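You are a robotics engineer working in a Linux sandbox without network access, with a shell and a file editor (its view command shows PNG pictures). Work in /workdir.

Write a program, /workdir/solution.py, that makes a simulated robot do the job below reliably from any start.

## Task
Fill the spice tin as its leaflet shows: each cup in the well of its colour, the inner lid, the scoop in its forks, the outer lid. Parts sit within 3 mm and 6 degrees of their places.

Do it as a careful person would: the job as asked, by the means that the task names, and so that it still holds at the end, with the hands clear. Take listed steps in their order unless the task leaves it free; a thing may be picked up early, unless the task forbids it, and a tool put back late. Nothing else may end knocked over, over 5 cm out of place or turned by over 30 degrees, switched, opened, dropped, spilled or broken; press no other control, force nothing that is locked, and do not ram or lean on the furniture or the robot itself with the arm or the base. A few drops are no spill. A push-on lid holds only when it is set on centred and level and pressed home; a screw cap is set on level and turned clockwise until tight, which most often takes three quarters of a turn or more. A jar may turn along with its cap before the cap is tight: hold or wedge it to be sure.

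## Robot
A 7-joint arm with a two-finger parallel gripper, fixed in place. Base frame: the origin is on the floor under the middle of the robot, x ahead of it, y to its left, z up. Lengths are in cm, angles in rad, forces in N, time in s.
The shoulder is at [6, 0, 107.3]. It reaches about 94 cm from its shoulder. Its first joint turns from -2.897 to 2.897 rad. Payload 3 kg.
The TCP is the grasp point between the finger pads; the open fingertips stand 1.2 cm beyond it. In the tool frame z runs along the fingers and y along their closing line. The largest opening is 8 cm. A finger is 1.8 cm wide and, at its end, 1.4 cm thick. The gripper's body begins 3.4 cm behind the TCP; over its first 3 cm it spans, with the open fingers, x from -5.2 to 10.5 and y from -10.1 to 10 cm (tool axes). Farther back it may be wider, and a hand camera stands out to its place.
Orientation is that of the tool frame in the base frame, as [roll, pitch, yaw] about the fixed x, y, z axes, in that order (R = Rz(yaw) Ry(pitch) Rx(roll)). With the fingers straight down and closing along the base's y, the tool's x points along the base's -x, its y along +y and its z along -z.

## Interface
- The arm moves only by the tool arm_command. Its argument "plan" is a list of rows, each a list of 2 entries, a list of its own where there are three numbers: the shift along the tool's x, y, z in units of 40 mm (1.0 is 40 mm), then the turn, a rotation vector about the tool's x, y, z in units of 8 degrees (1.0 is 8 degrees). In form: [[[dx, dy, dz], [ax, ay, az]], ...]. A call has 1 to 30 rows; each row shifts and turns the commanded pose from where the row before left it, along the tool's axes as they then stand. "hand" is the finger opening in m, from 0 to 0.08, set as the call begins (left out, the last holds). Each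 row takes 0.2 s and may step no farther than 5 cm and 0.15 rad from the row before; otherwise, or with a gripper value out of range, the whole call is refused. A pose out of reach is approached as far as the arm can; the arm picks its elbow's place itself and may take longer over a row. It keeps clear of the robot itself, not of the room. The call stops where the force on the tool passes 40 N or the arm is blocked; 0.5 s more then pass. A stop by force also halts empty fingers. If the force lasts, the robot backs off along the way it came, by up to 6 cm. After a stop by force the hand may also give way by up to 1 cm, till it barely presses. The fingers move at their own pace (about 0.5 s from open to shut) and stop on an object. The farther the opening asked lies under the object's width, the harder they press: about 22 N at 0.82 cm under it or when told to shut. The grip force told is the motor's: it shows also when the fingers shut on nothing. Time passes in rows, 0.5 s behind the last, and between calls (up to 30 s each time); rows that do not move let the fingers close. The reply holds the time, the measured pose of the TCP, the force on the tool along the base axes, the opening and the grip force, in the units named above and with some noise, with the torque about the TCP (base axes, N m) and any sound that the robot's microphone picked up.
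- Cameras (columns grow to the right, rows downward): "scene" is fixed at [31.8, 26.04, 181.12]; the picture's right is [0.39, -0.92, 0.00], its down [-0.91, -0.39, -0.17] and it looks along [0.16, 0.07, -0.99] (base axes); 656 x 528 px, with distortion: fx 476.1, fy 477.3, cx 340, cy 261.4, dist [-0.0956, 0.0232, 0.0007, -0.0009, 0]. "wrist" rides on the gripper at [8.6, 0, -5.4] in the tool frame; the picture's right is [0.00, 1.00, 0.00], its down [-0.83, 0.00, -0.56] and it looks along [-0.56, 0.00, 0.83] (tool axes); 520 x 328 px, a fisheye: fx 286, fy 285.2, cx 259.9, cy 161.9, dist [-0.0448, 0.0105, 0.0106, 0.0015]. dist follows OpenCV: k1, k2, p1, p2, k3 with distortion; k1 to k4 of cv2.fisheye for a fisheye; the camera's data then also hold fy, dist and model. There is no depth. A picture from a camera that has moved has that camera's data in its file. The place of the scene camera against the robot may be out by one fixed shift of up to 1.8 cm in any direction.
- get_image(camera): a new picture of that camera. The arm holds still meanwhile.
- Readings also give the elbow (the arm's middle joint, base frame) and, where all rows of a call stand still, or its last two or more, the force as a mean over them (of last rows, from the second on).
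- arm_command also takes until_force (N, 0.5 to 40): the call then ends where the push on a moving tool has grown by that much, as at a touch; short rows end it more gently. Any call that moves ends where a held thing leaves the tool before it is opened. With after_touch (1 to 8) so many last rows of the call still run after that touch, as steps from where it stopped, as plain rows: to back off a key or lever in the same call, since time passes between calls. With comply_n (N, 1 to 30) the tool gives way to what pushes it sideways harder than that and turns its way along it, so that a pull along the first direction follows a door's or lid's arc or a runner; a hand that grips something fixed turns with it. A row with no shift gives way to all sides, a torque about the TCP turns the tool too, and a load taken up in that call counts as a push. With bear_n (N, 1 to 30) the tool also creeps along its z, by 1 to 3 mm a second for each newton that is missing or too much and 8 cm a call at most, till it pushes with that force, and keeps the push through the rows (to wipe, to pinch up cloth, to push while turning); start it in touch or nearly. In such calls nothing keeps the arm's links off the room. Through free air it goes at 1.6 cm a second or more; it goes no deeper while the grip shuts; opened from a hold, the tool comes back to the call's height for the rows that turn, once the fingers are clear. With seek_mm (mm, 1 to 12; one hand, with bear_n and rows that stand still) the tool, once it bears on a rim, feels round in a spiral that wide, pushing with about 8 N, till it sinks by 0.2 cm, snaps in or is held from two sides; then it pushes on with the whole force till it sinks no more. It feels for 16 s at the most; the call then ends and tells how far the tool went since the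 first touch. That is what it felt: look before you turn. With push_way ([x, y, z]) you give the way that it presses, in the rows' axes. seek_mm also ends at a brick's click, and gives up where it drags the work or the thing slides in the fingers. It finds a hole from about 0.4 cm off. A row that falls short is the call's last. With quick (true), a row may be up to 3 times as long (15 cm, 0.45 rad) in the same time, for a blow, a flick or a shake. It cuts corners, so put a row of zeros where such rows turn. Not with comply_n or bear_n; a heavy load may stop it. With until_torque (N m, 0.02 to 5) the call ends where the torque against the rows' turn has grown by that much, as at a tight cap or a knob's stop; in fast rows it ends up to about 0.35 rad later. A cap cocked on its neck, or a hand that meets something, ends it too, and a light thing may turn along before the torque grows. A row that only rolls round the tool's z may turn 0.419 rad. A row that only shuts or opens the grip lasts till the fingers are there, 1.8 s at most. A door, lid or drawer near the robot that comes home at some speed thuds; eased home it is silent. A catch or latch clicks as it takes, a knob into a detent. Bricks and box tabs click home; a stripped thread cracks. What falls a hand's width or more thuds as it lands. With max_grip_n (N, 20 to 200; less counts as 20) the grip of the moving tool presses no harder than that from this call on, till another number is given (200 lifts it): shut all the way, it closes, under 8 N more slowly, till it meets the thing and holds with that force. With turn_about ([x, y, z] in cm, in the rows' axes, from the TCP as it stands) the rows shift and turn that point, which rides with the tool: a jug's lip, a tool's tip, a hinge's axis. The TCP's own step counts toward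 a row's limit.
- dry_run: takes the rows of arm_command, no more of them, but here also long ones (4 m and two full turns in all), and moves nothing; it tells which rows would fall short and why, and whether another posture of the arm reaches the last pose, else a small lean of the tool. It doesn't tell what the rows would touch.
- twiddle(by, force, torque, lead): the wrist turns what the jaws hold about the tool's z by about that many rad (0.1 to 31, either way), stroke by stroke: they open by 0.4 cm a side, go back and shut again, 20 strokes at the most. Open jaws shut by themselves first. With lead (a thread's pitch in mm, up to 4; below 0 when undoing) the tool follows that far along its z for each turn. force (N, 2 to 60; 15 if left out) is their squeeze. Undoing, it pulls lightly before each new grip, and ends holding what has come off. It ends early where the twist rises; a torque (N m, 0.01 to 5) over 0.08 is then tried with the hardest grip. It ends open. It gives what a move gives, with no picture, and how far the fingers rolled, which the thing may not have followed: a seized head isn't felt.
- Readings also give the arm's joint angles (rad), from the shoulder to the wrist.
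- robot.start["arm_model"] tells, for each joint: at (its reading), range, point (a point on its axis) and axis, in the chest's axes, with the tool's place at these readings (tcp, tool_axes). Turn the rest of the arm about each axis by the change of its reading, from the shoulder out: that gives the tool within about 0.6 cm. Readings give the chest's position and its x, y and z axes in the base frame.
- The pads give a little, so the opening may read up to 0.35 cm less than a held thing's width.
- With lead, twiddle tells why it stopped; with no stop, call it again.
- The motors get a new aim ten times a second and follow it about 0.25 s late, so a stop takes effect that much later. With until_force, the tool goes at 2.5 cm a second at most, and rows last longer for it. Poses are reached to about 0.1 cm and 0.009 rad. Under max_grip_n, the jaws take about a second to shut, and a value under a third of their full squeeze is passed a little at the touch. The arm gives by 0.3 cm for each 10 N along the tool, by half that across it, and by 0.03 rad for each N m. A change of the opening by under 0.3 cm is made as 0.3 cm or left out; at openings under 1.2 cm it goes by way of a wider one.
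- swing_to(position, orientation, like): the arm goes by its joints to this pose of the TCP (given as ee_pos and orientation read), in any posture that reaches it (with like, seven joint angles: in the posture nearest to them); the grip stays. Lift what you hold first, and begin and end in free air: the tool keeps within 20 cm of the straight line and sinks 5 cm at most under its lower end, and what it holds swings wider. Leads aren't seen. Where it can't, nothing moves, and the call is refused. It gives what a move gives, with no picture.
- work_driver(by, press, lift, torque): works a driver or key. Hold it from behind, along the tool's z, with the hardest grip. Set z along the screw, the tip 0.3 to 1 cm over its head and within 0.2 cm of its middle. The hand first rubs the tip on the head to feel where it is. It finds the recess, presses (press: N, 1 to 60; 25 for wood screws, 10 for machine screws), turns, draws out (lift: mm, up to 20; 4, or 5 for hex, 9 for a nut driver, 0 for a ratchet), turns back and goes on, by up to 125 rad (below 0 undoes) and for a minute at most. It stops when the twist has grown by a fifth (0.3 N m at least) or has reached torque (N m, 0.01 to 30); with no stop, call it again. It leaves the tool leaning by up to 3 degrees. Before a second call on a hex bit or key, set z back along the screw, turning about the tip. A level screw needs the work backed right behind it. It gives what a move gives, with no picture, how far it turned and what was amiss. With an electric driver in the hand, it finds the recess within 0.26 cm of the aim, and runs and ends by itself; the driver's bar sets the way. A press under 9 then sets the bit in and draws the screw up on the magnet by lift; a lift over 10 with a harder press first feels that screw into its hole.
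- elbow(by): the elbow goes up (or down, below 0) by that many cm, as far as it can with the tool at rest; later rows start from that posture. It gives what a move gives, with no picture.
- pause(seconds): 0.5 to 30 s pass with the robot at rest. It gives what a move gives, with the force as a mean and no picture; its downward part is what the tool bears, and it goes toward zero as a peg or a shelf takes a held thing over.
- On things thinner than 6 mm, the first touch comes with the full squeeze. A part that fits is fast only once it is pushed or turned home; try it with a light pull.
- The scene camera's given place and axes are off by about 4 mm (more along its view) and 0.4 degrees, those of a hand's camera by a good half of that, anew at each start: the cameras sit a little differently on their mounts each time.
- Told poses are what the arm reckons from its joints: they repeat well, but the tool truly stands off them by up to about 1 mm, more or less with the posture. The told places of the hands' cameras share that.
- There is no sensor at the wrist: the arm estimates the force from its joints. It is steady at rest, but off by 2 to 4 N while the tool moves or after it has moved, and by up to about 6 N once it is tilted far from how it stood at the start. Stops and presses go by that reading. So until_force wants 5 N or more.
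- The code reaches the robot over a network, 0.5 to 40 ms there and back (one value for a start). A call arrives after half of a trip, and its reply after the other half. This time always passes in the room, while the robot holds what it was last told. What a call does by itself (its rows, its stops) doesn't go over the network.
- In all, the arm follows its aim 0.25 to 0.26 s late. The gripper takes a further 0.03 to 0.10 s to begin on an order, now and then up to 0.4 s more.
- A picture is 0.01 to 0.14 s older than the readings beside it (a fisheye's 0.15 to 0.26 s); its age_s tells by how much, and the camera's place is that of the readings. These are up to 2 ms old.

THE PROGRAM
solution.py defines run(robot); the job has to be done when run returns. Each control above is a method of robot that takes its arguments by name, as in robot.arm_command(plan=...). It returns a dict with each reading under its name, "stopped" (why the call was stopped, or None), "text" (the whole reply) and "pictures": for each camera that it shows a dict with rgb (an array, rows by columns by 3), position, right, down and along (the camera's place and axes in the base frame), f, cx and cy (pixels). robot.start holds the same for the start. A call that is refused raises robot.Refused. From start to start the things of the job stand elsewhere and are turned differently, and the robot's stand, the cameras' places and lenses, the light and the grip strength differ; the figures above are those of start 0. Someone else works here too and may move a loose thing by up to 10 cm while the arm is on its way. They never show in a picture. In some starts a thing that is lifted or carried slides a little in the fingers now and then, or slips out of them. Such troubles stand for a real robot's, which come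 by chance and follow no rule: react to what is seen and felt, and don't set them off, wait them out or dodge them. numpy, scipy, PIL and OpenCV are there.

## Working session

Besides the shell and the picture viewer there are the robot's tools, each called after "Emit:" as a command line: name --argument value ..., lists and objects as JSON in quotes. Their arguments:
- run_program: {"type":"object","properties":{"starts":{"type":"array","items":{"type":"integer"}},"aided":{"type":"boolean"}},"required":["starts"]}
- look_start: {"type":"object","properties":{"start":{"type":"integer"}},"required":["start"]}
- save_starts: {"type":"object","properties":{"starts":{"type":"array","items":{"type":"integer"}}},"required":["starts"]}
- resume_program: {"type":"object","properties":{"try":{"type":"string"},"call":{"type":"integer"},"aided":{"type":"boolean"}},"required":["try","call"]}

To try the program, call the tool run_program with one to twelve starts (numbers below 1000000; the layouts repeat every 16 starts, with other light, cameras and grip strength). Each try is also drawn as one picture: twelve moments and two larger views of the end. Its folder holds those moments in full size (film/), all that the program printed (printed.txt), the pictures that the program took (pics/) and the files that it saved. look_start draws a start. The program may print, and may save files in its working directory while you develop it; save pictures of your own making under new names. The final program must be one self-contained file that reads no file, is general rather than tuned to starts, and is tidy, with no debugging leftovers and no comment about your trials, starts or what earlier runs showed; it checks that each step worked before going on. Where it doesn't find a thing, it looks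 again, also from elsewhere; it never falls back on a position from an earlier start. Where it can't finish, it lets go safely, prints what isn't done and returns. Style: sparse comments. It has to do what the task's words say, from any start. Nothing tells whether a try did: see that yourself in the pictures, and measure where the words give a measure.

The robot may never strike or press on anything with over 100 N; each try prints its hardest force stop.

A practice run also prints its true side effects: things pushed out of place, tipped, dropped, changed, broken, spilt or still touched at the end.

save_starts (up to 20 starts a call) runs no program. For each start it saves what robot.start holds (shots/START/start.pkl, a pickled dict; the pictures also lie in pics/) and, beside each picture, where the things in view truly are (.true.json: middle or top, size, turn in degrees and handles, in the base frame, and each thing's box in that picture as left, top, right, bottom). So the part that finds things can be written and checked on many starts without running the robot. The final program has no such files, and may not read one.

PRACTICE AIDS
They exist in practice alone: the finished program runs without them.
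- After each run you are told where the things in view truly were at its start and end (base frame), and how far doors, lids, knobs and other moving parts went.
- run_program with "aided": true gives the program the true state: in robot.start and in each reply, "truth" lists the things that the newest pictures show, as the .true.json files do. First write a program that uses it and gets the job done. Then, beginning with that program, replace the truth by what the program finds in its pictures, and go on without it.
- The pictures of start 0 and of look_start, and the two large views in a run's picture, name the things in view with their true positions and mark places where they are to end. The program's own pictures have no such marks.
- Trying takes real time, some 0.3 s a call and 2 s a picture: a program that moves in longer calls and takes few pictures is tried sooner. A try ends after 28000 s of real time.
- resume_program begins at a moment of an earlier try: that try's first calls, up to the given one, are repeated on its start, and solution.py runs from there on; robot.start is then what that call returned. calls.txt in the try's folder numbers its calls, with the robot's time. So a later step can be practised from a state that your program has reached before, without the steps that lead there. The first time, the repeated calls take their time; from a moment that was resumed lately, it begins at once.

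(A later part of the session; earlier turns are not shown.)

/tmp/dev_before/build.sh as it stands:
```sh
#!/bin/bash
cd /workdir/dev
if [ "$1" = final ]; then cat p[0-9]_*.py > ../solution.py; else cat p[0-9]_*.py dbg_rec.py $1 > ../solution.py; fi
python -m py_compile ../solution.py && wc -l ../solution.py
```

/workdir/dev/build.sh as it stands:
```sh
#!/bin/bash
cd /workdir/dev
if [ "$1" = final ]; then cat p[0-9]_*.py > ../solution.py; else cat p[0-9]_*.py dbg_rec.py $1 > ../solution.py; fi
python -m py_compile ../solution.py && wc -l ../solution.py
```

```bash
cd /workdir/dev && cat p6*.py
```

```text
# ---------------------------------------------------------------- the job

SEATS = {**{name: well @ shift(z=CUP_HEIGHT) for name, well in WELLS.items()},
         "inner lid": shift(z=4.25), "scoop": shift(2.19, FORKS_Y, 1.57), "outer lid": shift(z=3.65)}
SWEEP = [(40, 36, 112, 12), (13, 36, 112, 12), (-13, 36, 112, 12), (-40, 36, 112, 12),
         (-30, 52, 110, 25), (0, 52, 110, 25), (30, 52, 110, 25)]
LAYERS = ["inner lid", "scoop", "outer lid"]
CLEAR_HEIGHT = 89.0

# hold: the part's pose in the tool's axes; source: where it was taken from
Load = namedtuple("Load", "name hold source")


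class Job:
    def __init__(self, robot):
        self.robot, self.arm = robot, Arm(robot)
        self.mount = np.zeros(6)
        self.places = {}  # likely poses of the tin and of the loose parts
        self.guessed = {"tin", *SHAPES}  # those not yet seen closely
        self.sources = {}  # where the parts were first taken from
        self.seated = {}  # poses of the finished parts, in the tin's axes
        self.views = []
        self.surveys = 0
        self.load = None

    def shape(self, name):
        return tin(self.seated) if name == "tin" else SHAPES[name]

    def tin_pose(self):
        pose = self.places["tin"][0]
        return shift(*pose[:2, 3], COUNTER) @ turn(yaw_of(pose) * Z)

    def target(self, name):
        base = self.tin_pose() @ self.seated["inner lid"] if name == "scoop" else self.tin_pose()
        return base @ SEATS[name]

    def in_tin(self, pose):
        return any(apart(pose, place) < 8.5 for place in self.places["tin"][:1])

    def obstacles(self, *left_out):
        return [drum for other, poses in self.places.items() if poses and other not in left_out
                for drum in placed(poses[0], self.shape(other).drums)]

    def room_at(self, name, pose):
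        return min(apart(drum.pose, pose) - drum.radius for drum in self.obstacles(name))

    # ------------------------------------------------------------ looking

    def look(self):
        picture = self.robot.get_image(camera="wrist")["pictures"]["wrist"]
        return View(picture, self.mount, placed(self.arm.pose, finger_drums(self.arm.gap)))

    def look_at(self, pose, twist, distance, pitch=28):
        self.arm.unwind()
        self.arm.move(view_pose(pose[:3, 3], twist * DEG, pitch * DEG, distance))
        return self.look()

    def screen(self, drums):
        for view in self.views:
            view.blockers += drums

    def survey(self):
        """Sweeps over the counter where the scene camera points, and notes likely places of the guessed parts.

        The tin looks like a lid and an empty well like its cup, so places in the tin come last.
        """
        scene = self.robot.start["pictures"]["scene"]
        aimed = scene["position"] + scene["along"] * (BOARD - scene["position"][2]) / scene["along"][2]
        aside = (0, 12, -12)[self.surveys % 3]
        self.surveys += 1
        self.views = []
        for way, radius, height, pitch in SWEEP:
            heading = bearing(aimed) + (way + aside) * DEG
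            eye = apply(shift(*SHOULDER[:2]) @ turn(heading * Z), [radius, 0, height])
            self.arm.move(tool_pose(eye, heading, pitch * DEG - CAMERA_PITCH) @ shift(*-CAMERA_PLACE))
            self.views.append(self.look())
        for name in ["tin", *SHAPES]:
            if name in self.guessed:
                shape = self.shape(name)
                poses = in_range(spot(shape, self.views, flat(shape.level)))
                poses.sort(key=lambda pose: name != "tin" and self.in_tin(pose))
                self.places[name] = poses[:3] or self.places.get(name, [])

    def inspect(self, name, guess):
        """Looks closely from two sides, and follows the part if it has moved; None if it is not about."""
        shape = self.shape(name)
        levels = flat(shape.level)
        if name != "tin" and apart(guess, self.tin_pose()) < 10 + max(shape.radii):
            levels += flat(guess[2, 3] if guess[2, 3] > shape.level + 1 else shape.level + 3.5)
        for _ in range(3):
            middle = guess @ shift(z=shape.rise)
            self.views = [self.look_at(middle, twist, 16 + max(shape.radii) * 0.8) for twist in (-35, 35)]
            self.screen(self.obstacles(name, "tin", *self.guessed))
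            poses = (confirm(shape, pose, self.views) for pose in spot(shape, self.views, levels)[:2])
            pose = next((pose for pose in poses if pose is not None), None)
            if pose is not None and apart(pose, guess) < 4:
                return pose
            poses = in_range([pose] if pose is not None else spot(shape, [self.look_at(middle, 0, 32, 20)], levels))
            if not poses:
                return None
            guess = poses[0]
        return None

    def look_round(self, name, guess, distance):
        """Likely poses of a dropped part, from three sides. A cup that drops into the tin topples with its foot in a well."""
        shape, middle = SHAPES[name], shift(*guess[:2, 3], BOARD + CUP_RADIUS)
        self.views = [self.look_at(middle, twist, distance + max(shape.radii), 42) for twist in (-75, 0, 75)]
        if name not in CUPS:
            return in_range(spot_fallen(shape, self.views, [guess]))
        self.screen(self.obstacles(name, *self.guessed))
        wells = [self.tin_pose() @ well for other, well in WELLS.items() if other not in self.seated]
        guesses = [guess] + [pose for well in wells if apart(well, guess) < 15 for pose in tipped(name, well, 62 * DEG)[::2]]
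        return [pose for pose in in_range(spot_fallen(shape, self.views, guesses))
                if not within(self.obstacles(name), apply(pose, -CUP_HEIGHT / 2 * Z), 1)]

    def inspect_fallen(self, name, guess):
        """Looks for a dropped part from afar, then closely at the likeliest places; None if it is not about."""
        for place in self.look_round(name, guess, 30)[:3]:
            with suppress(Trouble):
                for pose in self.look_round(name, place, 18)[:2]:
                    pose = confirm(SHAPES[name], pose, self.views)
                    if pose is not None:
                        return pose
        return None

    def locate(self, name):
        last_seen = self.places[name][:1] if name in SHAPES else []
        for attempt in range(3):
            if attempt:
                self.guessed.add(name)
                self.survey()
                self.places[name] += [self.target(name)] if name in SEATS else []
            for search, guess in [*product([self.inspect], self.places[name]), *product([self.inspect_fallen], last_seen)]:
                try:
                    pose = search(name, guess)
                except Trouble:
                    self.stand_off()
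                    continue
                if pose is not None:
                    self.places[name] = [pose]
                    self.guessed.discard(name)
                    return pose
        raise Lost(f"the {name} was not found")

    def check_neighbours(self, *poses):
        """Makes sure of the parts that are only guessed to be near these poses; false if there are none."""
        near = [name for name in SHAPES if name in self.guessed
                and any(apart(guess, pose) < 20 for guess, pose in product(self.places[name][:1], poses))]
        for name in near:
            self.locate(name)
        return bool(near)

    def calibrate(self):
        """Learns how the camera sits on the hand, from a sweep and from views all round the tin."""
        shape = self.shape("tin")
        for _ in range(3):
            self.survey()
            if self.places["tin"]:
                guess = self.tin_pose()
                views = [self.look_at(guess @ shift(z=2.4), *view) for view in [(-80, 21), (10, 25, 15), (100, 21)]]
                pose, _ = fit(shape, guess, views + self.views, (1, 1, 0.05, 0.002, 0.002, 0.1),
                              reaches=(10, 8, 6, 4, 3, 2, 1.5, 1.5), calibrate=True)
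                if confirm(shape, pose, views) is not None:
                    self.mount, self.places["tin"] = views[0].mount, [pose]
                    self.guessed.discard("tin")
                    return
        raise Lost("the tin was not found")

    def refit_tin(self, views):
        """Brings the tin's pose up to date; false if it is not about where it was."""
        shape = self.shape("tin")
        pose, score = fit(shape, self.tin_pose(), views, (0.3, 0.3, 0.05, 0.003, 0.003, 0.02))
        if score > shape.bar:
            self.places["tin"] = [pose]
        return score > shape.bar

    def look_in_hand(self):
        """Measures how the part sits in the fingers; gives the view, with the part as a blocker."""
        self.check_grip()
        name, hold, _ = self.load
        view, play = self.look(), np.array(GRIPS[name].play)
        pose, score = polish(SHAPES[name], self.arm.pose @ hold, [view], play, play * (play > 0.045))
        if score > 0.3:
            self.load = self.load._replace(hold=inverse(self.arm.pose) @ pose)
        view.blockers += placed(self.arm.pose @ self.load.hold, SHAPES[name].drums)
        return view

    def follow_tin(self):
        """Checks the tin while a part is held over it; false if it has moved."""
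        if self.refit_tin([self.look_in_hand()]):
            return True
        self.arm.move(shift(z=8) @ self.arm.aim)
        view, shape = self.look_in_hand(), self.shape("tin")
        if self.refit_tin([view]):
            return True
        poses = spot(shape, [view], flat(shape.level))
        pose = confirm(shape, poses[0], [view]) if poses else None
        if pose is None:
            self.start_over()
        self.places["tin"] = [pose]
        return False

    def peek_past_lid(self):
        """The inner lid hides what is under it, so the tin is checked from beside."""
        (name, hold, source), view, shape, last = self.load, self.look_in_hand(), self.shape("tin"), self.tin_pose()
        way = bearing(last[:3, 3])
        side = np.copysign(14, wrap(bearing(source[:3, 3]) - way))
        beside = shift(*last[:2, 3], CLEAR_HEIGHT - 2) @ turn(way * Z) @ shift(y=side)

        def worth(tool):
            shown = len(view.outline(shape, self.arm.pose @ inverse(tool) @ last)[0])
            return reachable(tool, spare=1) * shown / (1 + abs(twist_of(tool)) / 20)

        self.carry(max(beside @ spins(GRIPS[name]) @ inverse(hold), key=worth) @ hold)
        if not self.refit_tin([self.look_in_hand()]) or apart(self.tin_pose(), last) > 0.4:
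            self.start_over()

    def start_over(self):
        self.set_down(self.load.source)
        self.locate("tin")
        raise Trouble("the tin had moved")

    # ------------------------------------------------------------ handling

    def take(self, name, pose, tool):
        grip, shape, grasp = GRIPS[name], SHAPES[name], inverse(pose) @ tool
        up = pose[:3, 2] if tilt_of(pose) < TOPPLED else Z
        self.arm.move(shift(z=7) @ tool)
        self.arm.fingers(grip.opening)
        self.arm.move(shift(*3.5 * up) @ tool)
        pose, score = fit(shape, pose, [self.look()], (0.15, 0.15, 0.05, 0.01, 0.01, min(0.02, shape.spread[5])))
        if score < 0.35:
            raise Trouble(f"the {name} has moved")
        tool, hold = pose @ grasp, inverse(grasp)
        self.arm.move(shift(*3 * up) @ tool)
        if self.arm.feel(tool, 8) and self.arm.miss(tool) > 0.3:
            raise Trouble(f"the way down to the {name} is blocked")
        self.arm.settle(tool)
        hold[[0, 2], 3] = (inverse(self.arm.pose) @ pose)[[0, 2], 3]
        self.arm.fingers(0)
        if self.arm.gap > grip.width + 0.5:
            self.arm.fingers(grip.opening)
            raise Trouble(f"the fingers did not close on the {name}")
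        self.load = Load(name, hold, pose)
        self.sources.setdefault(name, pose)
        self.look_in_hand()

    def holding(self):
        """Whether a part is in the fingers; one that has left them is to be sought below them."""
        if self.load and self.arm.gap < 0.5 * GRIPS[self.load.name].width:
            name, hold, _ = self.load
            self.places[name], self.load = [shift(*(self.arm.pose @ hold)[:2, 3], SHAPES[name].level)], None
        return self.load is not None

    def check_grip(self):
        if not self.holding():
            raise Trouble("the fingers are empty")

    def carry(self, seat):
        """Takes the held part to over the seat, no higher than it takes to clear what is on the way."""
        name, hold, _ = self.load
        start, radius = self.arm.aim @ hold, max(SHAPES[name].radii)
        route = np.linspace(start[:2, 3], seat[:2, 3], 12)
        tops = [apply(drum.pose, drum.height * Z)[2] for drum in self.obstacles(name)
                if np.linalg.norm(route - drum.pose[:2, 3], axis=1).min() < drum.radius + radius + 7]
        height = max(tops + [COUNTER + 4.8]) + 1.2 + 0.15 * radius
        for part, pace in [(start, 1.5), (seat, 2.5)]:
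            self.arm.move(shift(z=max(height - underside(name, part), 0)) @ part @ inverse(hold), pace)
            self.check_grip()

    def lookout(self, seat):
        """A pose near the seat, and within reach, in which the held scoop does not hide its forks."""
        tools = [seat @ inverse(self.load.hold) @ offset for offset in (shift(-5.5), shift(y=4), shift(y=-4))]
        return min(tools, key=lambda tool: max(stretch_of(tool), STRETCH[1] - 3)) @ self.load.hold

    def line_up(self):
        """Brings the held part just over its place; gives the pose that it is to end in."""
        name = self.load.name
        for _ in range(3):
            target = self.target(name)
            way = inverse(target) @ plan_seat(name, self.load.hold, [target], self.obstacles(name))
            self.carry(self.lookout(target @ way) if name == "scoop" else target @ way)
            if name == "inner lid" or self.follow_tin():
                seat = self.target(name) @ way
                if self.arm.feel(shift(z=GRIPS[name].depth + 1.2) @ seat @ inverse(self.load.hold), 10):
                    raise Trouble("the way down to the tin was cut short")
                self.look_in_hand()
                return seat
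        raise Trouble("the tin keeps moving")

    def lower(self, seat):
        """Lowers the part till it bears; gives how high over the seat it stands."""
        tool, depth = seat @ inverse(self.load.hold), GRIPS[self.load.name].depth
        self.arm.settle(shift(z=depth + 0.6) @ tool)
        for force in (6, 9):
            touched = self.arm.feel(self.arm.at_height(tool[2, 3] - 1), force, stride=0.15)
            self.check_grip()
            height = self.arm.pose[2, 3] - tool[2, 3]
            if height < 0.25:
                break
        return height if touched else -np.inf

    def let_go(self):
        name, hold, _ = self.load
        self.arm.fingers(GRIPS[name].release)
        self.places[name], self.load = [self.arm.pose @ hold], None
        self.stand_off()

    def stand_off(self):
        self.arm.feel(shift(z=2.5) @ self.arm.aim, 10)
        self.arm.move(self.arm.at_height(max(self.arm.aim[2, 3], CLEAR_HEIGHT)))
        self.arm.fingers(8)

    def set_down(self, seat):
        self.carry(seat)
        self.look_in_hand()
        self.lower(seat)
        self.let_go()

    def deliver(self, name, pose, tool):
        self.take(name, pose, tool)
        if name == "inner lid":
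            self.peek_past_lid()
        for nudge in [(0, 0), (0, 0), (0, 0.12), (0, -0.12), (0.12, 0), (-0.12, 0)]:
            height = self.lower(self.line_up() @ shift(*nudge))
            if height < -0.6:
                break
            if height < GRIPS[name].proud:
                if name == "outer lid":
                    self.arm.feel(shift(z=-2) @ self.arm.aim, 20, stride=0.15)
                return self.let_go()
        raise Trouble(f"the {name} does not go into its place")

    def slide_scoop(self, pose):
        """Draws the scoop along its forks by the bowl, where the fingers can't catch a prong."""
        tools = pose @ spins(GRIPS["scoop"]) @ shift(z=0.3) @ FINGERS_DOWN @ shift(z=-PAD_MIDDLE)
        tool = tools[awkwardness(tools, 3.4, []).argmin()]
        self.arm.move(shift(z=4) @ tool)
        self.arm.fingers(3.4)
        if self.arm.feel(tool, 8) and self.arm.miss(tool) > 0.3:
            raise Trouble("the way down to the scoop is blocked")
        self.arm.settle(tool)
        self.arm.fingers(0)
        self.arm.settle(shift(*(self.target("scoop") - pose)[:2, 3]) @ self.arm.pose)
        self.arm.fingers(3.4)
        self.stand_off()

    def set_aside(self, name, pose, targets, whim):
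        """Moves a part onto one of the targets; false if no grasp serves for that."""
        drums = self.obstacles(name)
        grasp = plan_grasp(name, pose, targets, drums, GRIPS[name].leans, whim)
        if grasp is None:
            return False
        part, tool = grasp
        seat = plan_seat(name, inverse(tool) @ part, targets, drums)
        self.take(name, part, tool)
        self.set_down(seat)
        return True

    def rearrange(self, name, pose, whim):
        """Puts a part where it is easier to grip; a toppled cup is turned so far that it drops onto its side or foot."""
        here = shift(*apply(pose, -CUP_HEIGHT / 2 * Z)[:2], BOARD) @ turn(bearing(pose[:3, 3]) * Z)
        around = [here @ turn(way * DEG * Z) @ shift(4) for way in (0, 50, -50, 100, -100)]
        vacant = sorted(self.sources.items(), key=lambda entry: apart(entry[1], here) + 500 * tilt_of(entry[1]))
        vacant = [shift(*source[:2, 3], underside(other, source)) for other, source in vacant]
        tilt, size = tilt_of(pose), np.abs(SHAPES[name].edges[:, :2]).max()
        places = around[:3] + vacant + around[3:] if tilt > TOPPLED else vacant + around
        places = [place for place in places if self.room_at(name, place) > size + 1.2][:6]
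        for angle, place in product(sorted({max(tilt - TIP, 0), tilt}), places):
            if self.set_aside(name, pose, tipped(name, place, angle), whim):
                return
        raise Trouble(f"there is no way to grip the {name}")

    def recover(self):
        """Leaves the hand empty and clear."""
        try:
            if self.holding():
                self.arm.feel(shift(z=2) @ self.arm.aim, 10)
                return self.set_down(self.load.source)
        except Trouble:
            if self.holding():
                self.arm.feel(self.arm.at_height(COUNTER + FINGERTIP), 6)
                return self.let_go()
        self.stand_off()

    # ------------------------------------------------------------ steps

    def in_place(self, name, pose):
        grip, shape = GRIPS[name], SHAPES[name]
        if "lid" not in name and apart(pose, self.target(name)) < 2:
            self.screen(placed(pose, shape.drums))
            self.refit_tin(self.views)
        error = step_to(self.target(name), pose)
        level = tilt_of(pose) < min(0.23 / max(shape.radii), 6 * DEG)
        straight = abs(error[5]) < 2.5 * DEG or not grip.wrong_way
        return np.hypot(*error[:2]) < grip.slack and abs(error[2]) < 0.27 and level and straight

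    def in_forks(self, pose):
        error = np.abs(step_to(self.target("scoop"), pose))
        return (error < [1.5, 0.25, 0.27, 0.2, 0.1, 0.1]).all()

    def put(self, name):
        """Works on a part till it is seen to sit in its place."""
        for attempt in range(10):
            try:
                pose = self.locate(name)
                if self.in_place(name, pose):
                    self.seated[name] = SEATS[name] if name in CUPS else inverse(self.tin_pose()) @ levelled(pose)
                    del self.places[name]
                    return
                if name == "scoop" and self.in_forks(pose):
                    self.slide_scoop(pose)
                    continue
                pose, whim = squared(pose) if name in CUPS else pose, 0.3 * attempt
                grasp = plan_grasp(name, pose, [self.target(name)], self.obstacles(name), (GRIPS[name].pitch, 0), whim)
                if grasp is not None:
                    self.deliver(name, *grasp)
                elif not self.check_neighbours(pose, self.target(name)):
                    self.rearrange(name, pose, whim)
            except Trouble as trouble:
                print(f"Another try at the {name}: {trouble}.")
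                self.recover()
        raise Lost(f"the {name} could not be put in its place")

    def undisturbed(self):
        """Whether the inner lid and the scoop, seen through the outer lid's glass, still sit as they should."""
        poses = {name: self.tin_pose() @ self.seated[name] for name in LAYERS}
        self.screen(placed(poses["outer lid"], SHAPES["outer lid"].drums))
        for name in ("scoop", "inner lid"):
            poses[name] = polish(SHAPES[name], poses[name], self.views,
                                 (0.4, 0.4, 0.05, 0.01, 0.01, 0.05), (0.2, 0.1, 0, 0, 0, 0.03)).pose
            self.screen(placed(poses[name], SHAPES[name].drums))
        turned = wrap(yaw_of(poses["inner lid"]) - yaw_of(self.tin_pose()))
        return apart(poses["inner lid"] @ SEATS["scoop"], poses["scoop"]) < 0.25 and abs(turned) < 4.5 * DEG

    def reopen(self):
        """Takes the outer lid off again, so that what lies under it can be put right."""
        for name in LAYERS:
            self.places[name] = [self.tin_pose() @ self.seated.pop(name)]
        self.guessed.add("scoop")
        for attempt in range(4):
            try:
                pose = self.locate("outer lid")
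                if not self.in_tin(pose):
                    return
                self.set_aside("outer lid", pose, [self.sources["outer lid"]], 0.3 * attempt)
            except Trouble:
                self.recover()
        raise Lost("the outer lid could not be taken off again")

    def work(self):
        self.arm.fingers(8)
        self.calibrate()
        middle, *ring_cups = CUPS
        for name in [middle, *ring_cups[::2], *ring_cups[1::2]]:
            with suppress(Lost):
                self.put(name)
        for name in CUPS:
            if name not in self.seated:
                self.put(name)
        for attempt in range(3):
            if attempt:
                print("Something has shifted under the outer lid, so it comes off again.")
                self.reopen()
            for name in LAYERS:
                self.put(name)
            if self.undisturbed():
                return
        del self.seated["scoop"]
        raise Lost("the scoop does not stay in its place")


def run(robot):
    job = Job(robot)
    try:
        job.work()
    except (Trouble, Lost) as trouble:
        print(f"Stopped: {trouble}. Not done: {', '.join(name for name in SHAPES if name not in job.seated)}.")
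    with suppress(Trouble):
        job.recover()
```

```bash
cd /workdir/dev && cat dbg_rec.py check.py drops.py slip.py slip_lids.py slip_cups.py pv.py hv.py ed.py
```

```text
# ---------------------------------------------------------------- development recorder
import pickle as _pickle, time as _time
np.set_printoptions(precision=2, suppress=True, linewidth=220)
_ALIAS = {"tin": "round spice tin", "scoop": "wooden spice scoop"}


class _Rec:
    def __init__(self, robot):
        self._r = robot
        self.start = robot.start
        self.Refused = robot.Refused
        self.log = [("start", {}, robot.start)]
        self.truth = {t["name"]: t for t in robot.start.get("truth", [])}
        self.pics = 0
        self.notes = []

    def __getattr__(self, name):
        f = getattr(self._r, name)
        def call(**kw):
            r = f(**kw)
            self.log.append((name, kw, r))
            if name == "swing_to": _say("swing", np.array(self.log[-2][2].get("joint angles", 0)), np.array(r["joint angles"]), r["stopped"], np.array(r["ee_pos"]) - kw["position"])
            self.pics += name == "get_image"
            for t in r.get("truth", []):
                self.truth[t["name"]] = t
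            snd = [l for l in r.get("text", "").splitlines() if any(w in l for w in ("sound", "heard", "click", "thud", "stopped")) and "as much as was asked" not in l]
            if snd: _say("SOUND", snd)
            return r
        return call

    def save(self):
        _pickle.dump(self.log, open("log.pkl", "wb"))
        _pickle.dump([(n, k, {a: b for a, b in r.items() if a != "pictures"}) for n, k, r in self.log], open("lite.pkl", "wb"))
        _pickle.dump(self.notes, open("notes.pkl", "wb"))


_R = None
_out = []
def _say(*a):
    _out.append(f"[{len(_R.log) - 1} p{_R.pics}] " + " ".join(str(x) for x in a))
def _err(name, pose):
    t = _R.truth.get(_ALIAS.get(name, name))
    if t is None or "size" not in t: return f"at {pose[:3, 3]} tilt {tilt_of(pose) / DEG:.1f}"
    c = apply(pose, [0, 0, -1.8] if name in CUPS else [-2.21, 0, 0] if name == "scoop" else [0, 0, t["size"][2] / 2])
    yaw = "" if name in CUPS or name == "outer lid" else f" dyaw {wrap(yaw_of(pose) - t['yaw'] * DEG) / DEG:.1f}"
    return f"true {t['centre']} err {c - t['centre']} tilt {tilt_of(pose) / DEG:.1f}/{t['tilt']}{yaw}"
def _wrap(owner, name, report):
    f = owner[name] if isinstance(owner, dict) else getattr(owner, name)
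    def g(*a, **k):
        try:
            r = f(*a, **k)
        except Trouble as e:
            _say("TROUBLE in", name, e)
            raise
        report(r, *a, **k)
        return r
    owner.__setitem__(name, g) if isinstance(owner, dict) else setattr(owner, name, g)
_last = {}
_wrap(globals(), "polish", lambda r, *a, **k: _last.update(before=_last.get("polish", 0), polish=r.score, pose0=_last.get("pose"), pose=r.pose))
_wrap(globals(), "fit", lambda r, *a, **k: _last.update(fit=r.score))
def _hold(j):
    h = inverse(j.load.hold)
    return f"tool in part {h[:3, 3]} rot {step_to(FINGERS_DOWN, h)[3:] / DEG}"
_wrap(globals(), "in_range", lambda r, p: _last.setdefault("firsts", []).append(r[0] if r else None))
def _survey(r, j):
    _say("survey", {n[:4]: len(p) for n, p in j.places.items() if n in j.guessed},
         "wrong:", [n for n, p in j.places.items() if p and _ALIAS.get(n, n) in _R.truth and np.linalg.norm(p[0][:2, 3] - _R.truth[_ALIAS.get(n, n)]["centre"][:2]) > 3.5])
_wrap(Job, "survey", _survey)
_wrap(Job, "calibrate", lambda r, j: _say("mount", j.mount[:3], j.mount[3:] / DEG, _err("tin", j.places["tin"][0]), f"score {_last['polish']:.2f}"))
_wrap(Job, "inspect", lambda r, j, n, g: _R.notes.append(("inspect", _R.pics, n, g if r is None else r, j.mount)) or _say("inspect", n, "NONE" if r is None else _err(n, r), f"score {_last['before']:.2f}/{_last['polish']:.2f}" if n in CUPS else f"score {_last['polish']:.2f}"))
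_wrap(Job, "inspect_fallen", lambda r, j, n, g: _R.notes.append(("inspect", _R.pics, n, g if r is None else r, j.mount)) or _say("fallen", n, "NONE" if r is None else _err(n, r), f"score {_last['before']:.2f}/{_last['polish']:.2f}" if n in CUPS else f"score {_last['polish']:.2f}"))
_wrap(globals(), "plan_grasp", lambda r, n, *a: _say("  no grasp") if r is None else _say("  grasp", n, (inverse(r[0]) @ r[1])[:3, 3], f"lean {180 - tilt_of(r[1]) / DEG:.0f} twist {twist_of(r[1]) / DEG:.0f} stretch {stretch_of(r[1]):.1f}"))
_wrap(Job, "take", lambda r, j, n, *a, **k: None)
def _inhand(r, j):
    _R.notes.append(("hand", _R.pics, j.load.name, j.arm.pose @ j.load.hold, j.mount))
    _say("  hand", _hold(j), f"score {_last['polish']:.2f} gap {j.arm.gap:.2f}", _err(j.load.name, j.arm.pose @ j.load.hold))
_wrap(Job, "look_in_hand", _inhand)
def _tin(r, j, v):
    _R.notes.append(("tin", _R.pics, dict(j.seated), j.places["tin"][0], j.mount))
    _say("  tin", _err("tin", j.places["tin"][0]) if r else "NONE", f"score {_last['fit']:.2f}")
_wrap(Job, "refit_tin", _tin)
_wrap(Job, "lower", lambda r, j, s: _say("  lower", f"height {r:.2f} twist {twist_of(j.arm.pose) / DEG:.0f} stretch {stretch_of(j.arm.pose):.1f} off", ((j.arm.pose @ j.load.hold)[:2, 3] - s[:2, 3]), "F", _R.log[-1][2].get("ft_force")))
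_wrap(Job, "in_place", lambda r, j, n, p: apart(p, j.target(n)) < 3 and _say("  in place", r, step_to(j.target(n), p)[:3], step_to(j.target(n), p)[3:] / DEG))
_wrap(Job, "slide_scoop", lambda r, j, p: _say("  slid"))
_wrap(Job, "undisturbed", lambda r, j: _say("undisturbed", r, f"score {_last['before']:.2f}/{_last['polish']:.2f}", step_to(_last["pose"] @ SEATS["scoop"], _last["pose0"])[:2], f"{wrap(yaw_of(_last['pose']) - yaw_of(j.tin_pose())) / DEG:.1f}"))
_wrap(Job, "check_neighbours", lambda r, j, *p: _say("neighbours", r))
_run = run


def run(robot):
    global _R
    _R = _Rec(robot)
    try:
        _run(_R)
    finally:
        _R.save()
        open("debug.txt", "w").write("\n".join(_out) + "\n")
        print("cpu", round(_time.process_time(), 1), "pics", _R.pics, "calls", len(_R.log))
import pickle,sys,glob,numpy as np
W=["turmeric","chilli","cardamom","salt","cumin","mustard seed","rose petal"]
for f in sorted(sum([glob.glob(f'/workdir/runs/{a}*/lite.pkl') for a in sys.argv[1:]],[])):
    log=pickle.load(open(f,'rb')); truth={}; rel={}; maxF=0
    for n,kw,r in log:
        now={t['name']:t for t in r.get('truth',[])}
        truth.update(now)
        if 'ft_force' in r: maxF=max(maxF,np.linalg.norm(r['ft_force']))
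        tin=truth.get('round spice tin')
        for k,t in now.items():
            if tin and 'centre' in t and 'tilt' in t:
                a=np.radians(tin['yaw']); d=np.array(t['centre'])-tin['centre']
                rel[k]=(np.array([d[0]*np.cos(a)+d[1]*np.sin(a),-d[0]*np.sin(a)+d[1]*np.cos(a),t['centre'][2]]),t['tilt'],(t['yaw']-tin['yaw']+180)%360-180)
    out=[]
    for i,w in enumerate(W):
        p,tl,_=rel[w+' cup']; a=np.radians(60*(i-1)); want=np.array([5.785*np.cos(a),5.785*np.sin(a)])*(i>0)
        out.append((np.linalg.norm(p[:2]-want),abs(p[2]-76.2),tl))
    s=f"{f.split('/')[-2]:16s} cups worst xy {max(o[0] for o in out):.2f} z {max(o[1] for o in out):.1f} tilt {max(o[2] for o in out)}"
    for k,want in [('inner lid',(0,0,79.4)),('wooden spice scoop',(0,-4.7,79.8)),('outer lid',(0,0,80.5))]:
        if k in rel:
            p,tl,y=rel[k]; s+=f" | {k[:5]} {np.round(p-want,2)} t{tl}"+(f" y{y}" if k!='outer lid' else '')
    print(s,f"maxF {maxF:.0f}")
import pickle,sys,glob,numpy as np
np.set_printoptions(precision=1,suppress=True,linewidth=200)
for f in sorted(sum([glob.glob(f'/workdir/runs/{a}*/lite.pkl') for a in sys.argv[1:]],[])):
    log=pickle.load(open(f,'rb')); truth={}; last=None; tclose=0
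    for i,(n,kw,r) in enumerate(log):
        prev=dict(truth)
        for t in r.get('truth',[]): truth[t['name']]=t
        if kw.get('hand')==0.0: tclose=r['time_s']; pclose=np.array(r['ee_pos']); gf=r['finger_force']
        if 'left the tool' in (r.get('stopped') or ''):
            name=min((k for k in prev if 'centre' in prev[k] and 'board' not in k and 'tin' not in k),key=lambda k:np.linalg.norm(np.array(prev[k]['centre'])-np.array(last['ee_pos'])))
            later=[t for _,_,q in log[i:i+9] for t in q.get('truth',[]) if t['name']==name]
            e=later[-1] if later else None
            print(f.split('/')[-2],i,name[:8],f"gf {gf:.0f} dt {r['time_s']-tclose:.1f} row {r['stopped'].split(':')[0][15:]}/{len(kw['plan'])} tcp rel {np.array(r['ee_pos'])-pclose}", 'landed',None if e is None else (np.array(e['centre'][:2])-np.array(r['ee_pos'][:2]),e['centre'][2],e['tilt']))
        if 'ee_pos' in r: last=r


_rng = None
_dropped = set()
_WHO = None
_carry = Job.carry
def _slipping(self, seat):
    global _rng
    _rng = _rng or np.random.default_rng(int(abs(self.robot.start["pictures"]["scene"]["position"][0]) * 1e4))
    name, hold, _ = self.load
    if name in _dropped or not self.in_tin(seat) or not _WHO(name):
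        return _carry(self, seat)
    _dropped.add(name)
    here = self.arm.aim @ hold
    d = min(_rng.uniform(0.5, _FAR(name)), apart(here, seat))
    _carry(self, shift(*d * unit(here[:2, 3] - seat[:2, 3])) @ seat)
    self.arm.fingers(min(GRIPS[name].width + 1.2, 8))
    self.places[name], self.load = [shift(*(self.arm.pose @ hold)[:2, 3], SHAPES[name].level)], None
    _say("======== dropped", name, f"{d:.1f} before its seat")
    raise Trouble("let fall")
Job.carry = _slipping
_WHO = lambda name: name not in CUPS
_FAR = lambda name: 14
def _work(self):
    self.arm.fingers(8)
    self.calibrate()
    for name in ["inner lid", "scoop", "outer lid"]:
        self.put(name)
Job.work = _work
_WHO = lambda name: name in CUPS and _rng.random() < 0.6
_FAR = lambda name: 8
def _work(self):
    self.arm.fingers(8)
    self.calibrate()
    middle, *ring_cups = CUPS
    for name in [middle, *ring_cups[::2], *ring_cups[1::2]]:
        self.put(name)
Job.work = _work
import sys
from hv import *
# usage: pv.py run scale x0 y0 x1 y1 pics...
pics,notes=runviews(sys.argv[1]); sc=float(sys.argv[2]); x0,y0,x1,y1=map(int,sys.argv[3:7]); ims=[]
for a in sys.argv[7:]:
    p=int(a.rstrip('o')); s=pics[p]
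    im=cv2.resize(np.clip(s['pic']['rgb'][...,::-1]*1.25,0,255).astype(np.uint8),None,fx=sc,fy=sc,interpolation=cv2.INTER_CUBIC)
    if a.endswith('o'):
        for kind,q,name,pose,mount in notes:
            if q==p or (kind=='inspect' and q==p+1):
                v=mkview(s,mount); sh=tin(name) if kind=='tin' else tin({}) if name=='tin' else SHAPES[name]
                P,_=v.outline(sh,pose)
                for u in (v.project(P)+0.5)*sc-0.5: cv2.circle(im,tuple(np.round(u*16).astype(int)),16,(255,255,0) if kind=='tin' else (0,255,255),-1,cv2.LINE_AA,4)
    im=im[int(y0*sc):int(y1*sc),int(x0*sc):int(x1*sc)].copy(); cv2.putText(im,a,(3,14),0,0.5,(0,255,0)); ims.append(im)
cv2.imwrite('/tmp/m.png',mont(ims,max(1,min(len(ims),1600//ims[0].shape[1]))))
import sys
from lib import *
def runviews(run):
    log=pickle.load(open(f'/workdir/runs/{run}/log.pkl','rb'))
    out={}; last=log[0][2]; n=0
    for i,(name,kw,r) in enumerate(log):
        if name=='get_image':
            n+=1
            if 'wrist' in r['pictures']: out[n]=dict(i=i,pic=r['pictures']['wrist'],arm=last,truth={t['name']:t for t in r.get('truth',[])})
        elif 'ee_pos' in r: last=r
    return out, pickle.load(open(f'/workdir/runs/{run}/notes.pkl','rb'))
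if __name__=='__main__':
    pics,notes=runviews(sys.argv[1])
    want=[int(a) for a in sys.argv[2:]]
    ims=[]
    for kind,p,name,pose,mount in notes:
        if p in want:
            v=mkview(pics[p],mount)
            ims.append(draw(v,SHAPES[name],pose,scale=3,pad=60))
    mont(ims,'/tmp/m.png') if False else None
    H=max(i.shape[0] for i in ims)
    ims=[np.pad(i,((0,H-i.shape[0]),(0,4),(0,0))) for i in ims]
    rows=[np.hstack(ims[k:k+3]) for k in range(0,len(ims),3)]
    W=max(r.shape[1] for r in rows)
    cv2.imwrite('/tmp/m.png',np.vstack([np.pad(r,((0,4),(0,W-r.shape[1]),(0,0))) for r in rows]))
def sub(f,a,b):
    f='/workdir/dev/'+f
    s=open(f).read(); assert s.count(a)==1,(f,a,s.count(a)); open(f,'w').write(s.replace(a,b))
def cut(f,a,b,new):
    f='/workdir/dev/'+f
    s=open(f).read(); i=s.index(a); j=s.index(b,i+1) if b else len(s); open(f,'w').write(s[:i]+new+s[j:])
```

```bash
cd /workdir/dev && mkdir -p bak/ctx6 && cp p[0-9]_*.py bak/ctx6/ && ./build.sh && df -h /workdir | tail -1 && du -sh /workdir/runs
```

```text
1354 ../solution.py
/dev/vda        252G  6.2G   76G   8% /
4.6G	/workdir/runs
```

Emit:
run_program --starts '[55,56,57,58,59,60,61,62]' --aided true

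```text
start 55: the program ran to its end; ended at 598 s after 313 calls; force stops 0; side effects: none; picture: runs/032_start55/film.png
truly, at the start (base frame, cm): round spice tin middle [49.9, 47.0, 76.4], turned -45.0 degrees; turmeric cup middle [51.0, 18.2, 76.6], turned -148.0 degrees; chilli cup middle [12.0, 57.5, 76.3], turned 179.0 degrees; cardamom cup middle [63.6, 41.2, 76.2], turned 63.0 degrees; salt cup middle [25.6, 42.3, 76.3], turned -70.0 degrees; cumin cup middle [59.3, 25.0, 76.6], turned 20.0 degrees; mustard seed cup middle [26.6, 52.9, 76.6], turned 35.0 degrees; rose petal cup middle [54.4, 31.7, 76.3], turned 177.0 degrees; inner lid middle [36.6, 70.3, 76.0], turned 50.0 degrees; wooden spice scoop middle [27.3, 61.5, 75.9], turned -49.0 degrees; outer lid middle [76.4, 29.6, 77.7], turned -34.0 degrees; spice board middle [30.2, 64.3, 74.7], turned -49.0 degrees; tiffin lid middle [9.3, 72.7, 75.4], turned 135.0 degrees; red tiffin tin middle [-1.6, 76.4, 76.3], turned -45.0 degrees
truly, at the end (base frame, cm): round spice tin middle [50.0, 47.1, 76.4], turned -45.0 degrees; inner lid middle [49.9, 47.1, 79.4], turned -45.0 degrees; wooden spice scoop middle [46.5, 43.9, 79.8], turned -46.0 degrees; outer lid middle [50.1, 47.1, 80.5], turned -19.0 degrees; spice board middle [67.5, 25.1, 74.4], turned -45.0 degrees; spice tin leaflet middle [72.5, 67.1, 87.3], turned -44.0 degrees; spice board middle [30.2, 64.3, 74.7], turned -49.0 degrees
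cpu 58.0 pics 91 calls 314

start 56: the program ran to its end; ended at 666 s after 353 calls; force stops 0; side effects: none; picture: runs/032_start56/film.png
truly, at the start (base frame, cm): round spice tin middle [47.5, 29.8, 76.4], turned 103.0 degrees; turmeric cup middle [53.7, 9.5, 76.6], turned 78.0 degrees; chilli cup middle [18.1, 53.9, 76.6], turned -40.0 degrees; cardamom cup middle [68.4, -5.1, 76.6], turned -139.0 degrees; salt cup middle [11.6, 48.7, 76.4], turned -72.0 degrees; cumin cup middle [62.2, 5.7, 76.6], turned -45.0 degrees; mustard seed cup middle [27.0, 38.5, 76.6], turned -134.0 degrees; rose petal cup middle [67.4, 10.8, 76.6], turned -45.0 degrees; inner lid middle [37.1, 61.3, 76.0], turned -59.0 degrees; wooden spice scoop middle [28.9, 50.2, 75.9], turned -47.0 degrees; outer lid middle [80.4, 18.5, 77.7], turned -50.0 degrees; spice board middle [31.7, 53.1, 74.7], turned -47.0 degrees; tiffin lid middle [12.9, 62.1, 75.4], turned 135.0 degrees; red tiffin tin middle [1.9, 65.8, 76.3], turned -45.0 degrees
truly, at the end (base frame, cm): round spice tin middle [47.6, 29.8, 76.4], turned 103.0 degrees; inner lid middle [47.6, 29.8, 79.4], turned 103.0 degrees; wooden spice scoop middle [52.3, 30.9, 79.8], turned 103.0 degrees; outer lid middle [47.7, 29.8, 80.5], turned -22.0 degrees; spice board middle [71.1, 14.5, 74.4], turned -45.0 degrees; spice board middle [31.7, 53.1, 74.7], turned -47.0 degrees; spice tin leaflet middle [71.6, 60.8, 87.3], turned -50.0 degrees
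Another try at the chilli cup: the chilli cup has moved.
Another try at the inner lid: a move was stopped (stopped in row 8: the held thing left the tool; the commanded pose is now the measured one).
cpu 64.0 pics 101 calls 354

start 57: the program ran to its end; ended at 588 s after 316 calls; force stops 0; side effects: none; picture: runs/032_start57/film.png
truly, at the start (base frame, cm): round spice tin middle [52.0, 31.4, 76.4], turned -136.0 degrees; turmeric cup middle [65.8, 20.9, 76.6], turned 163.0 degrees; chilli cup middle [24.1, 44.7, 76.3], turned 21.0 degrees; cardamom cup middle [77.1, 5.4, 76.6], turned 148.0 degrees; salt cup middle [24.7, 57.0, 76.6], turned 35.0 degrees; cumin cup middle [72.9, 35.8, 76.3], turned -47.0 degrees; mustard seed cup middle [30.2, 37.2, 76.2], turned 3.0 degrees; rose petal cup middle [68.2, 12.2, 76.6], turned -126.0 degrees; inner lid middle [42.7, 62.4, 76.0], turned -48.0 degrees; wooden spice scoop middle [34.3, 54.5, 75.9], turned -48.0 degrees; outer lid middle [88.0, 23.4, 77.6], turned 123.0 degrees; spice board middle [74.6, 18.0, 74.4], turned -45.0 degrees
truly, at the end (base frame, cm): round spice tin middle [52.0, 31.4, 76.4], turned -136.0 degrees; inner lid middle [52.0, 31.3, 79.4], turned -136.0 degrees; wooden spice scoop middle [48.8, 34.7, 79.8], turned -136.0 degrees; outer lid middle [52.0, 31.3, 80.5], turned 137.0 degrees; spice board middle [74.6, 18.0, 74.4], turned -45.0 degrees; spice board middle [37.1, 57.4, 74.7], turned -48.0 degrees
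cpu 57.0 pics 91 calls 317

start 58: the program ran to its end; ended at 655 s after 350 calls; force stops 0; side effects: none; picture: runs/032_start58/film.png
truly, at the start (base frame, cm): round spice tin middle [48.4, 45.5, 76.4], turned -41.0 degrees; turmeric cup middle [59.7, 37.0, 76.3], turned -127.0 degrees; chilli cup middle [14.6, 52.3, 76.3], turned -74.0 degrees; cardamom cup middle [70.2, 23.5, 76.6], turned -32.0 degrees; salt cup middle [22.0, 49.0, 76.6], turned 55.0 degrees; cumin cup middle [47.5, 19.0, 76.3], turned -96.0 degrees; mustard seed cup middle [32.4, 49.1, 76.2], turned -159.0 degrees; rose petal cup middle [54.7, 31.7, 76.3], turned 31.0 degrees; inner lid middle [33.2, 70.0, 76.0], turned -45.0 degrees; wooden spice scoop middle [25.3, 61.7, 75.9], turned -45.0 degrees; outer lid middle [81.4, 31.6, 77.6], turned 46.0 degrees; tiffin lid middle [9.3, 72.7, 75.4], turned 135.0 degrees; red tiffin tin middle [-1.6, 76.4, 76.3], turned -45.0 degrees; spice board middle [27.9, 64.7, 74.7], turned -45.0 degrees
truly, at the end (base frame, cm): round spice tin middle [48.5, 45.5, 76.4], turned -41.0 degrees; inner lid middle [48.5, 45.6, 79.4], turned -40.0 degrees; wooden spice scoop middle [45.4, 42.1, 79.8], turned -40.0 degrees; outer lid middle [48.5, 45.6, 80.5], turned 79.0 degrees; spice board middle [67.5, 25.1, 74.4], turned -45.0 degrees; spice tin leaflet middle [68.1, 71.6, 87.3], turned -53.0 degrees; spice board middle [27.9, 64.7, 74.7], turned -45.0 degrees
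Another try at the rose petal cup: a move was stopped (stopped in row 6: the held thing left the tool; the commanded pose is now the measured one).
Another try at the inner lid: a move was stopped (stopped in row 5: the held thing left the tool; the commanded pose is now the measured one).
cpu 61.7 pics 100 calls 351

start 59: the program ran to its end; ended at 640 s after 335 calls; force stops 0; side effects: none; picture: runs/032_start59/film.png
truly, at the start (base frame, cm): round spice tin middle [42.4, 35.7, 76.4], turned -57.0 degrees; turmeric cup middle [38.3, 13.9, 76.2], turned -131.0 degrees; chilli cup middle [14.4, 48.5, 76.6], turned 123.0 degrees; cardamom cup middle [59.8, 2.8, 76.6], turned 12.0 degrees; salt cup middle [7.7, 53.8, 76.6], turned 107.0 degrees; cumin cup middle [47.7, 15.1, 76.6], turned 28.0 degrees; mustard seed cup middle [18.2, 36.9, 76.5], turned 15.0 degrees; rose petal cup middle [56.8, 14.4, 76.6], turned -45.0 degrees; inner lid middle [26.4, 66.7, 76.0], turned -53.0 degrees; wooden spice scoop middle [21.8, 53.3, 75.9], turned -48.0 degrees; outer lid middle [65.7, 23.3, 77.7], turned -45.0 degrees; spice board middle [24.5, 56.2, 74.7], turned -48.0 degrees; tiffin lid middle [2.3, 65.6, 75.4], turned 135.0 degrees; red tiffin tin middle [-8.7, 69.4, 76.3], turned -45.0 degrees; blue napkin middle [11.5, 81.5, 76.6], its own corners [[10.3, 82.6, 74.0], [19.0, 86.4, 74.5], [10.8, 88.6, 74.1], [3.7, 80.9, 74.7]], 14% lying open
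truly, at the end (base frame, cm): round spice tin middle [42.5, 35.8, 76.4], turned -57.0 degrees; inner lid middle [42.5, 35.7, 79.4], turned -57.0 degrees; wooden spice scoop middle [38.5, 33.2, 79.8], turned -57.0 degrees; outer lid middle [42.5, 35.8, 80.5], turned -13.0 degrees; spice board middle [60.5, 18.0, 74.4], turned -45.0 degrees; spice board middle [24.5, 56.2, 74.7], turned -48.0 degrees; spice tin leaflet middle [66.2, 62.2, 87.3], turned -46.0 degrees
Another try at the salt cup: the salt cup has moved.
cpu 64.9 pics 96 calls 336

start 60: the program ran to its end; ended at 649 s after 336 calls; force stops 0; side effects: none; picture: runs/032_start60/film.png
truly, at the start (base frame, cm): round spice tin middle [67.9, 42.4, 76.4], turned -163.0 degrees; turmeric cup middle [66.4, 17.0, 76.6], turned -48.0 degrees; chilli cup middle [32.0, 59.4, 76.6], turned 30.0 degrees; cardamom cup middle [78.8, -1.6, 76.6], turned -82.0 degrees; salt cup middle [38.0, 35.4, 76.2], turned -136.0 degrees; cumin cup middle [71.9, 12.6, 76.6], turned -4.0 degrees; mustard seed cup middle [33.7, 48.6, 76.6], turned -10.0 degrees; rose petal cup middle [82.7, 9.6, 76.6], turned -67.0 degrees; inner lid middle [48.9, 67.0, 76.0], turned -44.0 degrees; wooden spice scoop middle [39.4, 54.6, 75.9], turned -45.0 degrees; outer lid middle [88.0, 23.3, 77.7], turned -45.0 degrees; spice board middle [42.1, 57.6, 74.7], turned -45.0 degrees; tiffin lid middle [23.5, 65.6, 75.4], turned 135.0 degrees; red tiffin tin middle [12.5, 69.4, 76.3], turned -45.0 degrees
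truly, at the end (base frame, cm): round spice tin middle [67.9, 42.5, 76.4], turned -163.0 degrees; inner lid middle [68.0, 42.5, 79.4], turned -163.0 degrees; wooden spice scoop middle [66.8, 47.0, 79.8], turned -164.0 degrees; outer lid middle [68.0, 42.5, 80.5], turned -30.0 degrees; spice tin leaflet middle [88.1, 60.4, 87.3], turned -45.0 degrees; spice board middle [82.8, 18.1, 74.4], turned -45.0 degrees; spice board middle [42.1, 57.6, 74.7], turned -45.0 degrees
Another try at the turmeric cup: a move was stopped (stopped in row 7: the held thing left the tool; the commanded pose is now the measured one).
cpu 60.4 pics 95 calls 337

start 61: the program ran to its end; ended at 622 s after 322 calls; force stops 0; side effects: none; picture: runs/032_start61/film.png
truly, at the start (base frame, cm): round spice tin middle [52.1, 31.3, 76.4], turned 130.0 degrees; turmeric cup middle [73.1, 12.3, 76.6], turned -178.0 degrees; chilli cup middle [31.9, 46.7, 76.6], turned -109.0 degrees; cardamom cup middle [74.7, 1.5, 76.6], turned -41.0 degrees; salt cup middle [17.5, 48.8, 76.2], turned -21.0 degrees; cumin cup middle [68.8, 6.6, 76.6], turned -41.0 degrees; mustard seed cup middle [56.6, 53.2, 76.4], turned -41.0 degrees; rose petal cup middle [84.0, 12.6, 76.6], turned 54.0 degrees; inner lid middle [44.9, 63.6, 76.0], turned 50.0 degrees; wooden spice scoop middle [35.9, 51.1, 75.9], turned -45.0 degrees; outer lid middle [78.6, 27.8, 77.7], turned 136.0 degrees
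truly, at the end (base frame, cm): round spice tin middle [52.1, 31.3, 76.4], turned 130.0 degrees; inner lid middle [52.1, 31.3, 79.4], turned 129.0 degrees; wooden spice scoop middle [55.8, 34.3, 79.8], turned 130.0 degrees; outer lid middle [52.1, 31.4, 80.5], turned 160.0 degrees; spice board middle [38.5, 54.1, 74.7], turned -45.0 degrees; spice board middle [77.0, 16.1, 74.4], turned -41.0 degrees
cpu 60.3 pics 91 calls 323

start 62: the program ran to its end; ended at 605 s after 327 calls; force stops 0; side effects: none; picture: runs/032_start62/film.png
truly, at the start (base frame, cm): round spice tin middle [52.1, 41.8, 76.4], turned -137.0 degrees; turmeric cup middle [52.3, 19.1, 76.6], turned 14.0 degrees; chilli cup middle [22.9, 49.9, 76.6], turned -44.0 degrees; cardamom cup middle [63.9, 4.1, 76.3], turned -168.0 degrees; salt cup middle [16.5, 58.3, 76.6], turned 146.0 degrees; cumin cup middle [62.1, 23.8, 76.6], turned -118.0 degrees; mustard seed cup middle [25.5, 41.5, 76.6], turned 103.0 degrees; rose petal cup middle [58.7, 11.8, 76.6], turned -40.0 degrees; inner lid middle [36.8, 64.3, 76.0], turned -44.0 degrees; wooden spice scoop middle [29.0, 55.9, 75.9], turned -44.0 degrees; outer lid middle [76.5, 28.0, 77.7], turned -47.0 degrees
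truly, at the end (base frame, cm): round spice tin middle [52.2, 41.8, 76.4], turned -137.0 degrees; inner lid middle [52.3, 41.9, 79.4], turned -137.0 degrees; wooden spice scoop middle [49.2, 45.4, 79.8], turned -137.0 degrees; outer lid middle [52.3, 41.8, 80.5], turned -17.0 degrees; spice board middle [71.1, 22.9, 74.4], turned -47.0 degrees; spice tin leaflet middle [69.5, 67.3, 87.3], turned -45.0 degrees; spice board middle [31.6, 58.9, 74.7], turned -44.0 degrees
cpu 58.5 pics 93 calls 328
```

```bash
cd /workdir/dev && python check.py 032 && python drops.py 032 && grep -h undisturbed ../runs/032*/debug.txt && grep -c NONE ../runs/032*/debug.txt && grep -h "wrong: \[.\+\]" ../runs/032*/debug.txt
```

```text
032_start55      cups worst xy 0.01 z 0.0 tilt 0 | inner [-0.07 -0.07  0.  ] t0 y0.0 | woode [-0.21 -0.04  0.  ] t0 y-1.0 | outer [0.07 0.07 0.  ] t0 maxF 4
032_start56      cups worst xy 0.13 z 0.0 tilt 0 | inner [ 0. -0.  0.] t0 y0.0 | woode [ 0.01 -0.13  0.  ] t0 y0.0 | outer [-0.02 -0.1   0.  ] t0 maxF 4
032_start57      cups worst xy 0.20 z 0.0 tilt 0 | inner [0.07 0.07 0.  ] t0 y0.0 | woode [0.01 0.1  0.  ] t0 y0.0 | outer [0.07 0.07 0.  ] t0 maxF 6
032_start58      cups worst xy 0.10 z 0.0 tilt 0 | inner [-0.07  0.08  0.  ] t0 y1.0 | woode [-0.11  0.1   0.  ] t0 y1.0 | outer [-0.07  0.08  0.  ] t0 maxF 4
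032_start59      cups worst xy 0.16 z 0.0 tilt 0 | inner [ 0.08 -0.05  0.  ] t0 y0.0 | woode [ 0.   -0.07  0.  ] t0 y0.0 | outer [0. 0. 0.] t0 maxF 5
032_start60      cups worst xy 0.11 z 0.0 tilt 0 | inner [-0.1   0.03  0.  ] t0 y0.0 | woode [-0.26  0.08  0.  ] t0 y-1.0 | outer [-0.1   0.03  0.  ] t0 maxF 6
032_start61      cups worst xy 0.15 z 0.0 tilt 0 | inner [ 0. -0.  0.] t0 y-1.0 | woode [-0.08 -0.06  0.  ] t0 y0.0 | outer [ 0.08 -0.06  0.  ] t0 maxF 4
032_start62      cups worst xy 0.10 z 0.0 tilt 0 | inner [-0.14 -0.    0.  ] t0 y0.0 | woode [-0.26  0.02  0.  ] t0 y0.0 | outer [-0.07  0.07  0.  ] t0 maxF 5
032_start56 257 inner li gf 24 dt 2.3 row 8/10 tcp rel [-0.   0.   6.5] landed (array([ 0.2, -0. ]), 76.0, 0)
032_start58 209 rose pet gf 22 dt 1.6 row 6/10 tcp rel [0.  0.  5.2] landed (array([-2.7, -0.6]), 75.8, 0)
032_start58 256 inner li gf 23 dt 2.1 row 5/10 tcp rel [0.  0.  5.1] landed (array([ 0.1, -0. ]), 76.0, 0)
032_start60 36 turmeric gf 34 dt 1.9 row 7/9 tcp rel [0.  0.1 5.5] landed (array([-0.,  0.]), 76.6, 0)
[310 p91] undisturbed True score 0.57/0.33 [-0.11  0.06] -0.0
[350 p101] undisturbed True score 0.55/0.25 [0.05 0.03] 0.5
[313 p91] undisturbed True score 0.55/0.31 [-0.03 -0.  ] -0.4
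[347 p100] undisturbed True score 0.61/0.33 [-0.05  0.09] -0.2
[332 p96] undisturbed True score 0.48/0.28 [-0.04  0.  ] -0.4
[333 p95] undisturbed True score 0.61/0.30 [-0.12 -0.08] 0.7
[319 p91] undisturbed True score 0.62/0.29 [-0.04 -0.03] 0.4
[324 p93] undisturbed True score 0.62/0.30 [-0.11  0.  ] -1.5
../runs/032_start55/debug.txt:0
../runs/032_start56/debug.txt:0
../runs/032_start57/debug.txt:0
../runs/032_start58/debug.txt:0
../runs/032_start59/debug.txt:0
../runs/032_start60/debug.txt:0
../runs/032_start61/debug.txt:0
../runs/032_start62/debug.txt:0
```

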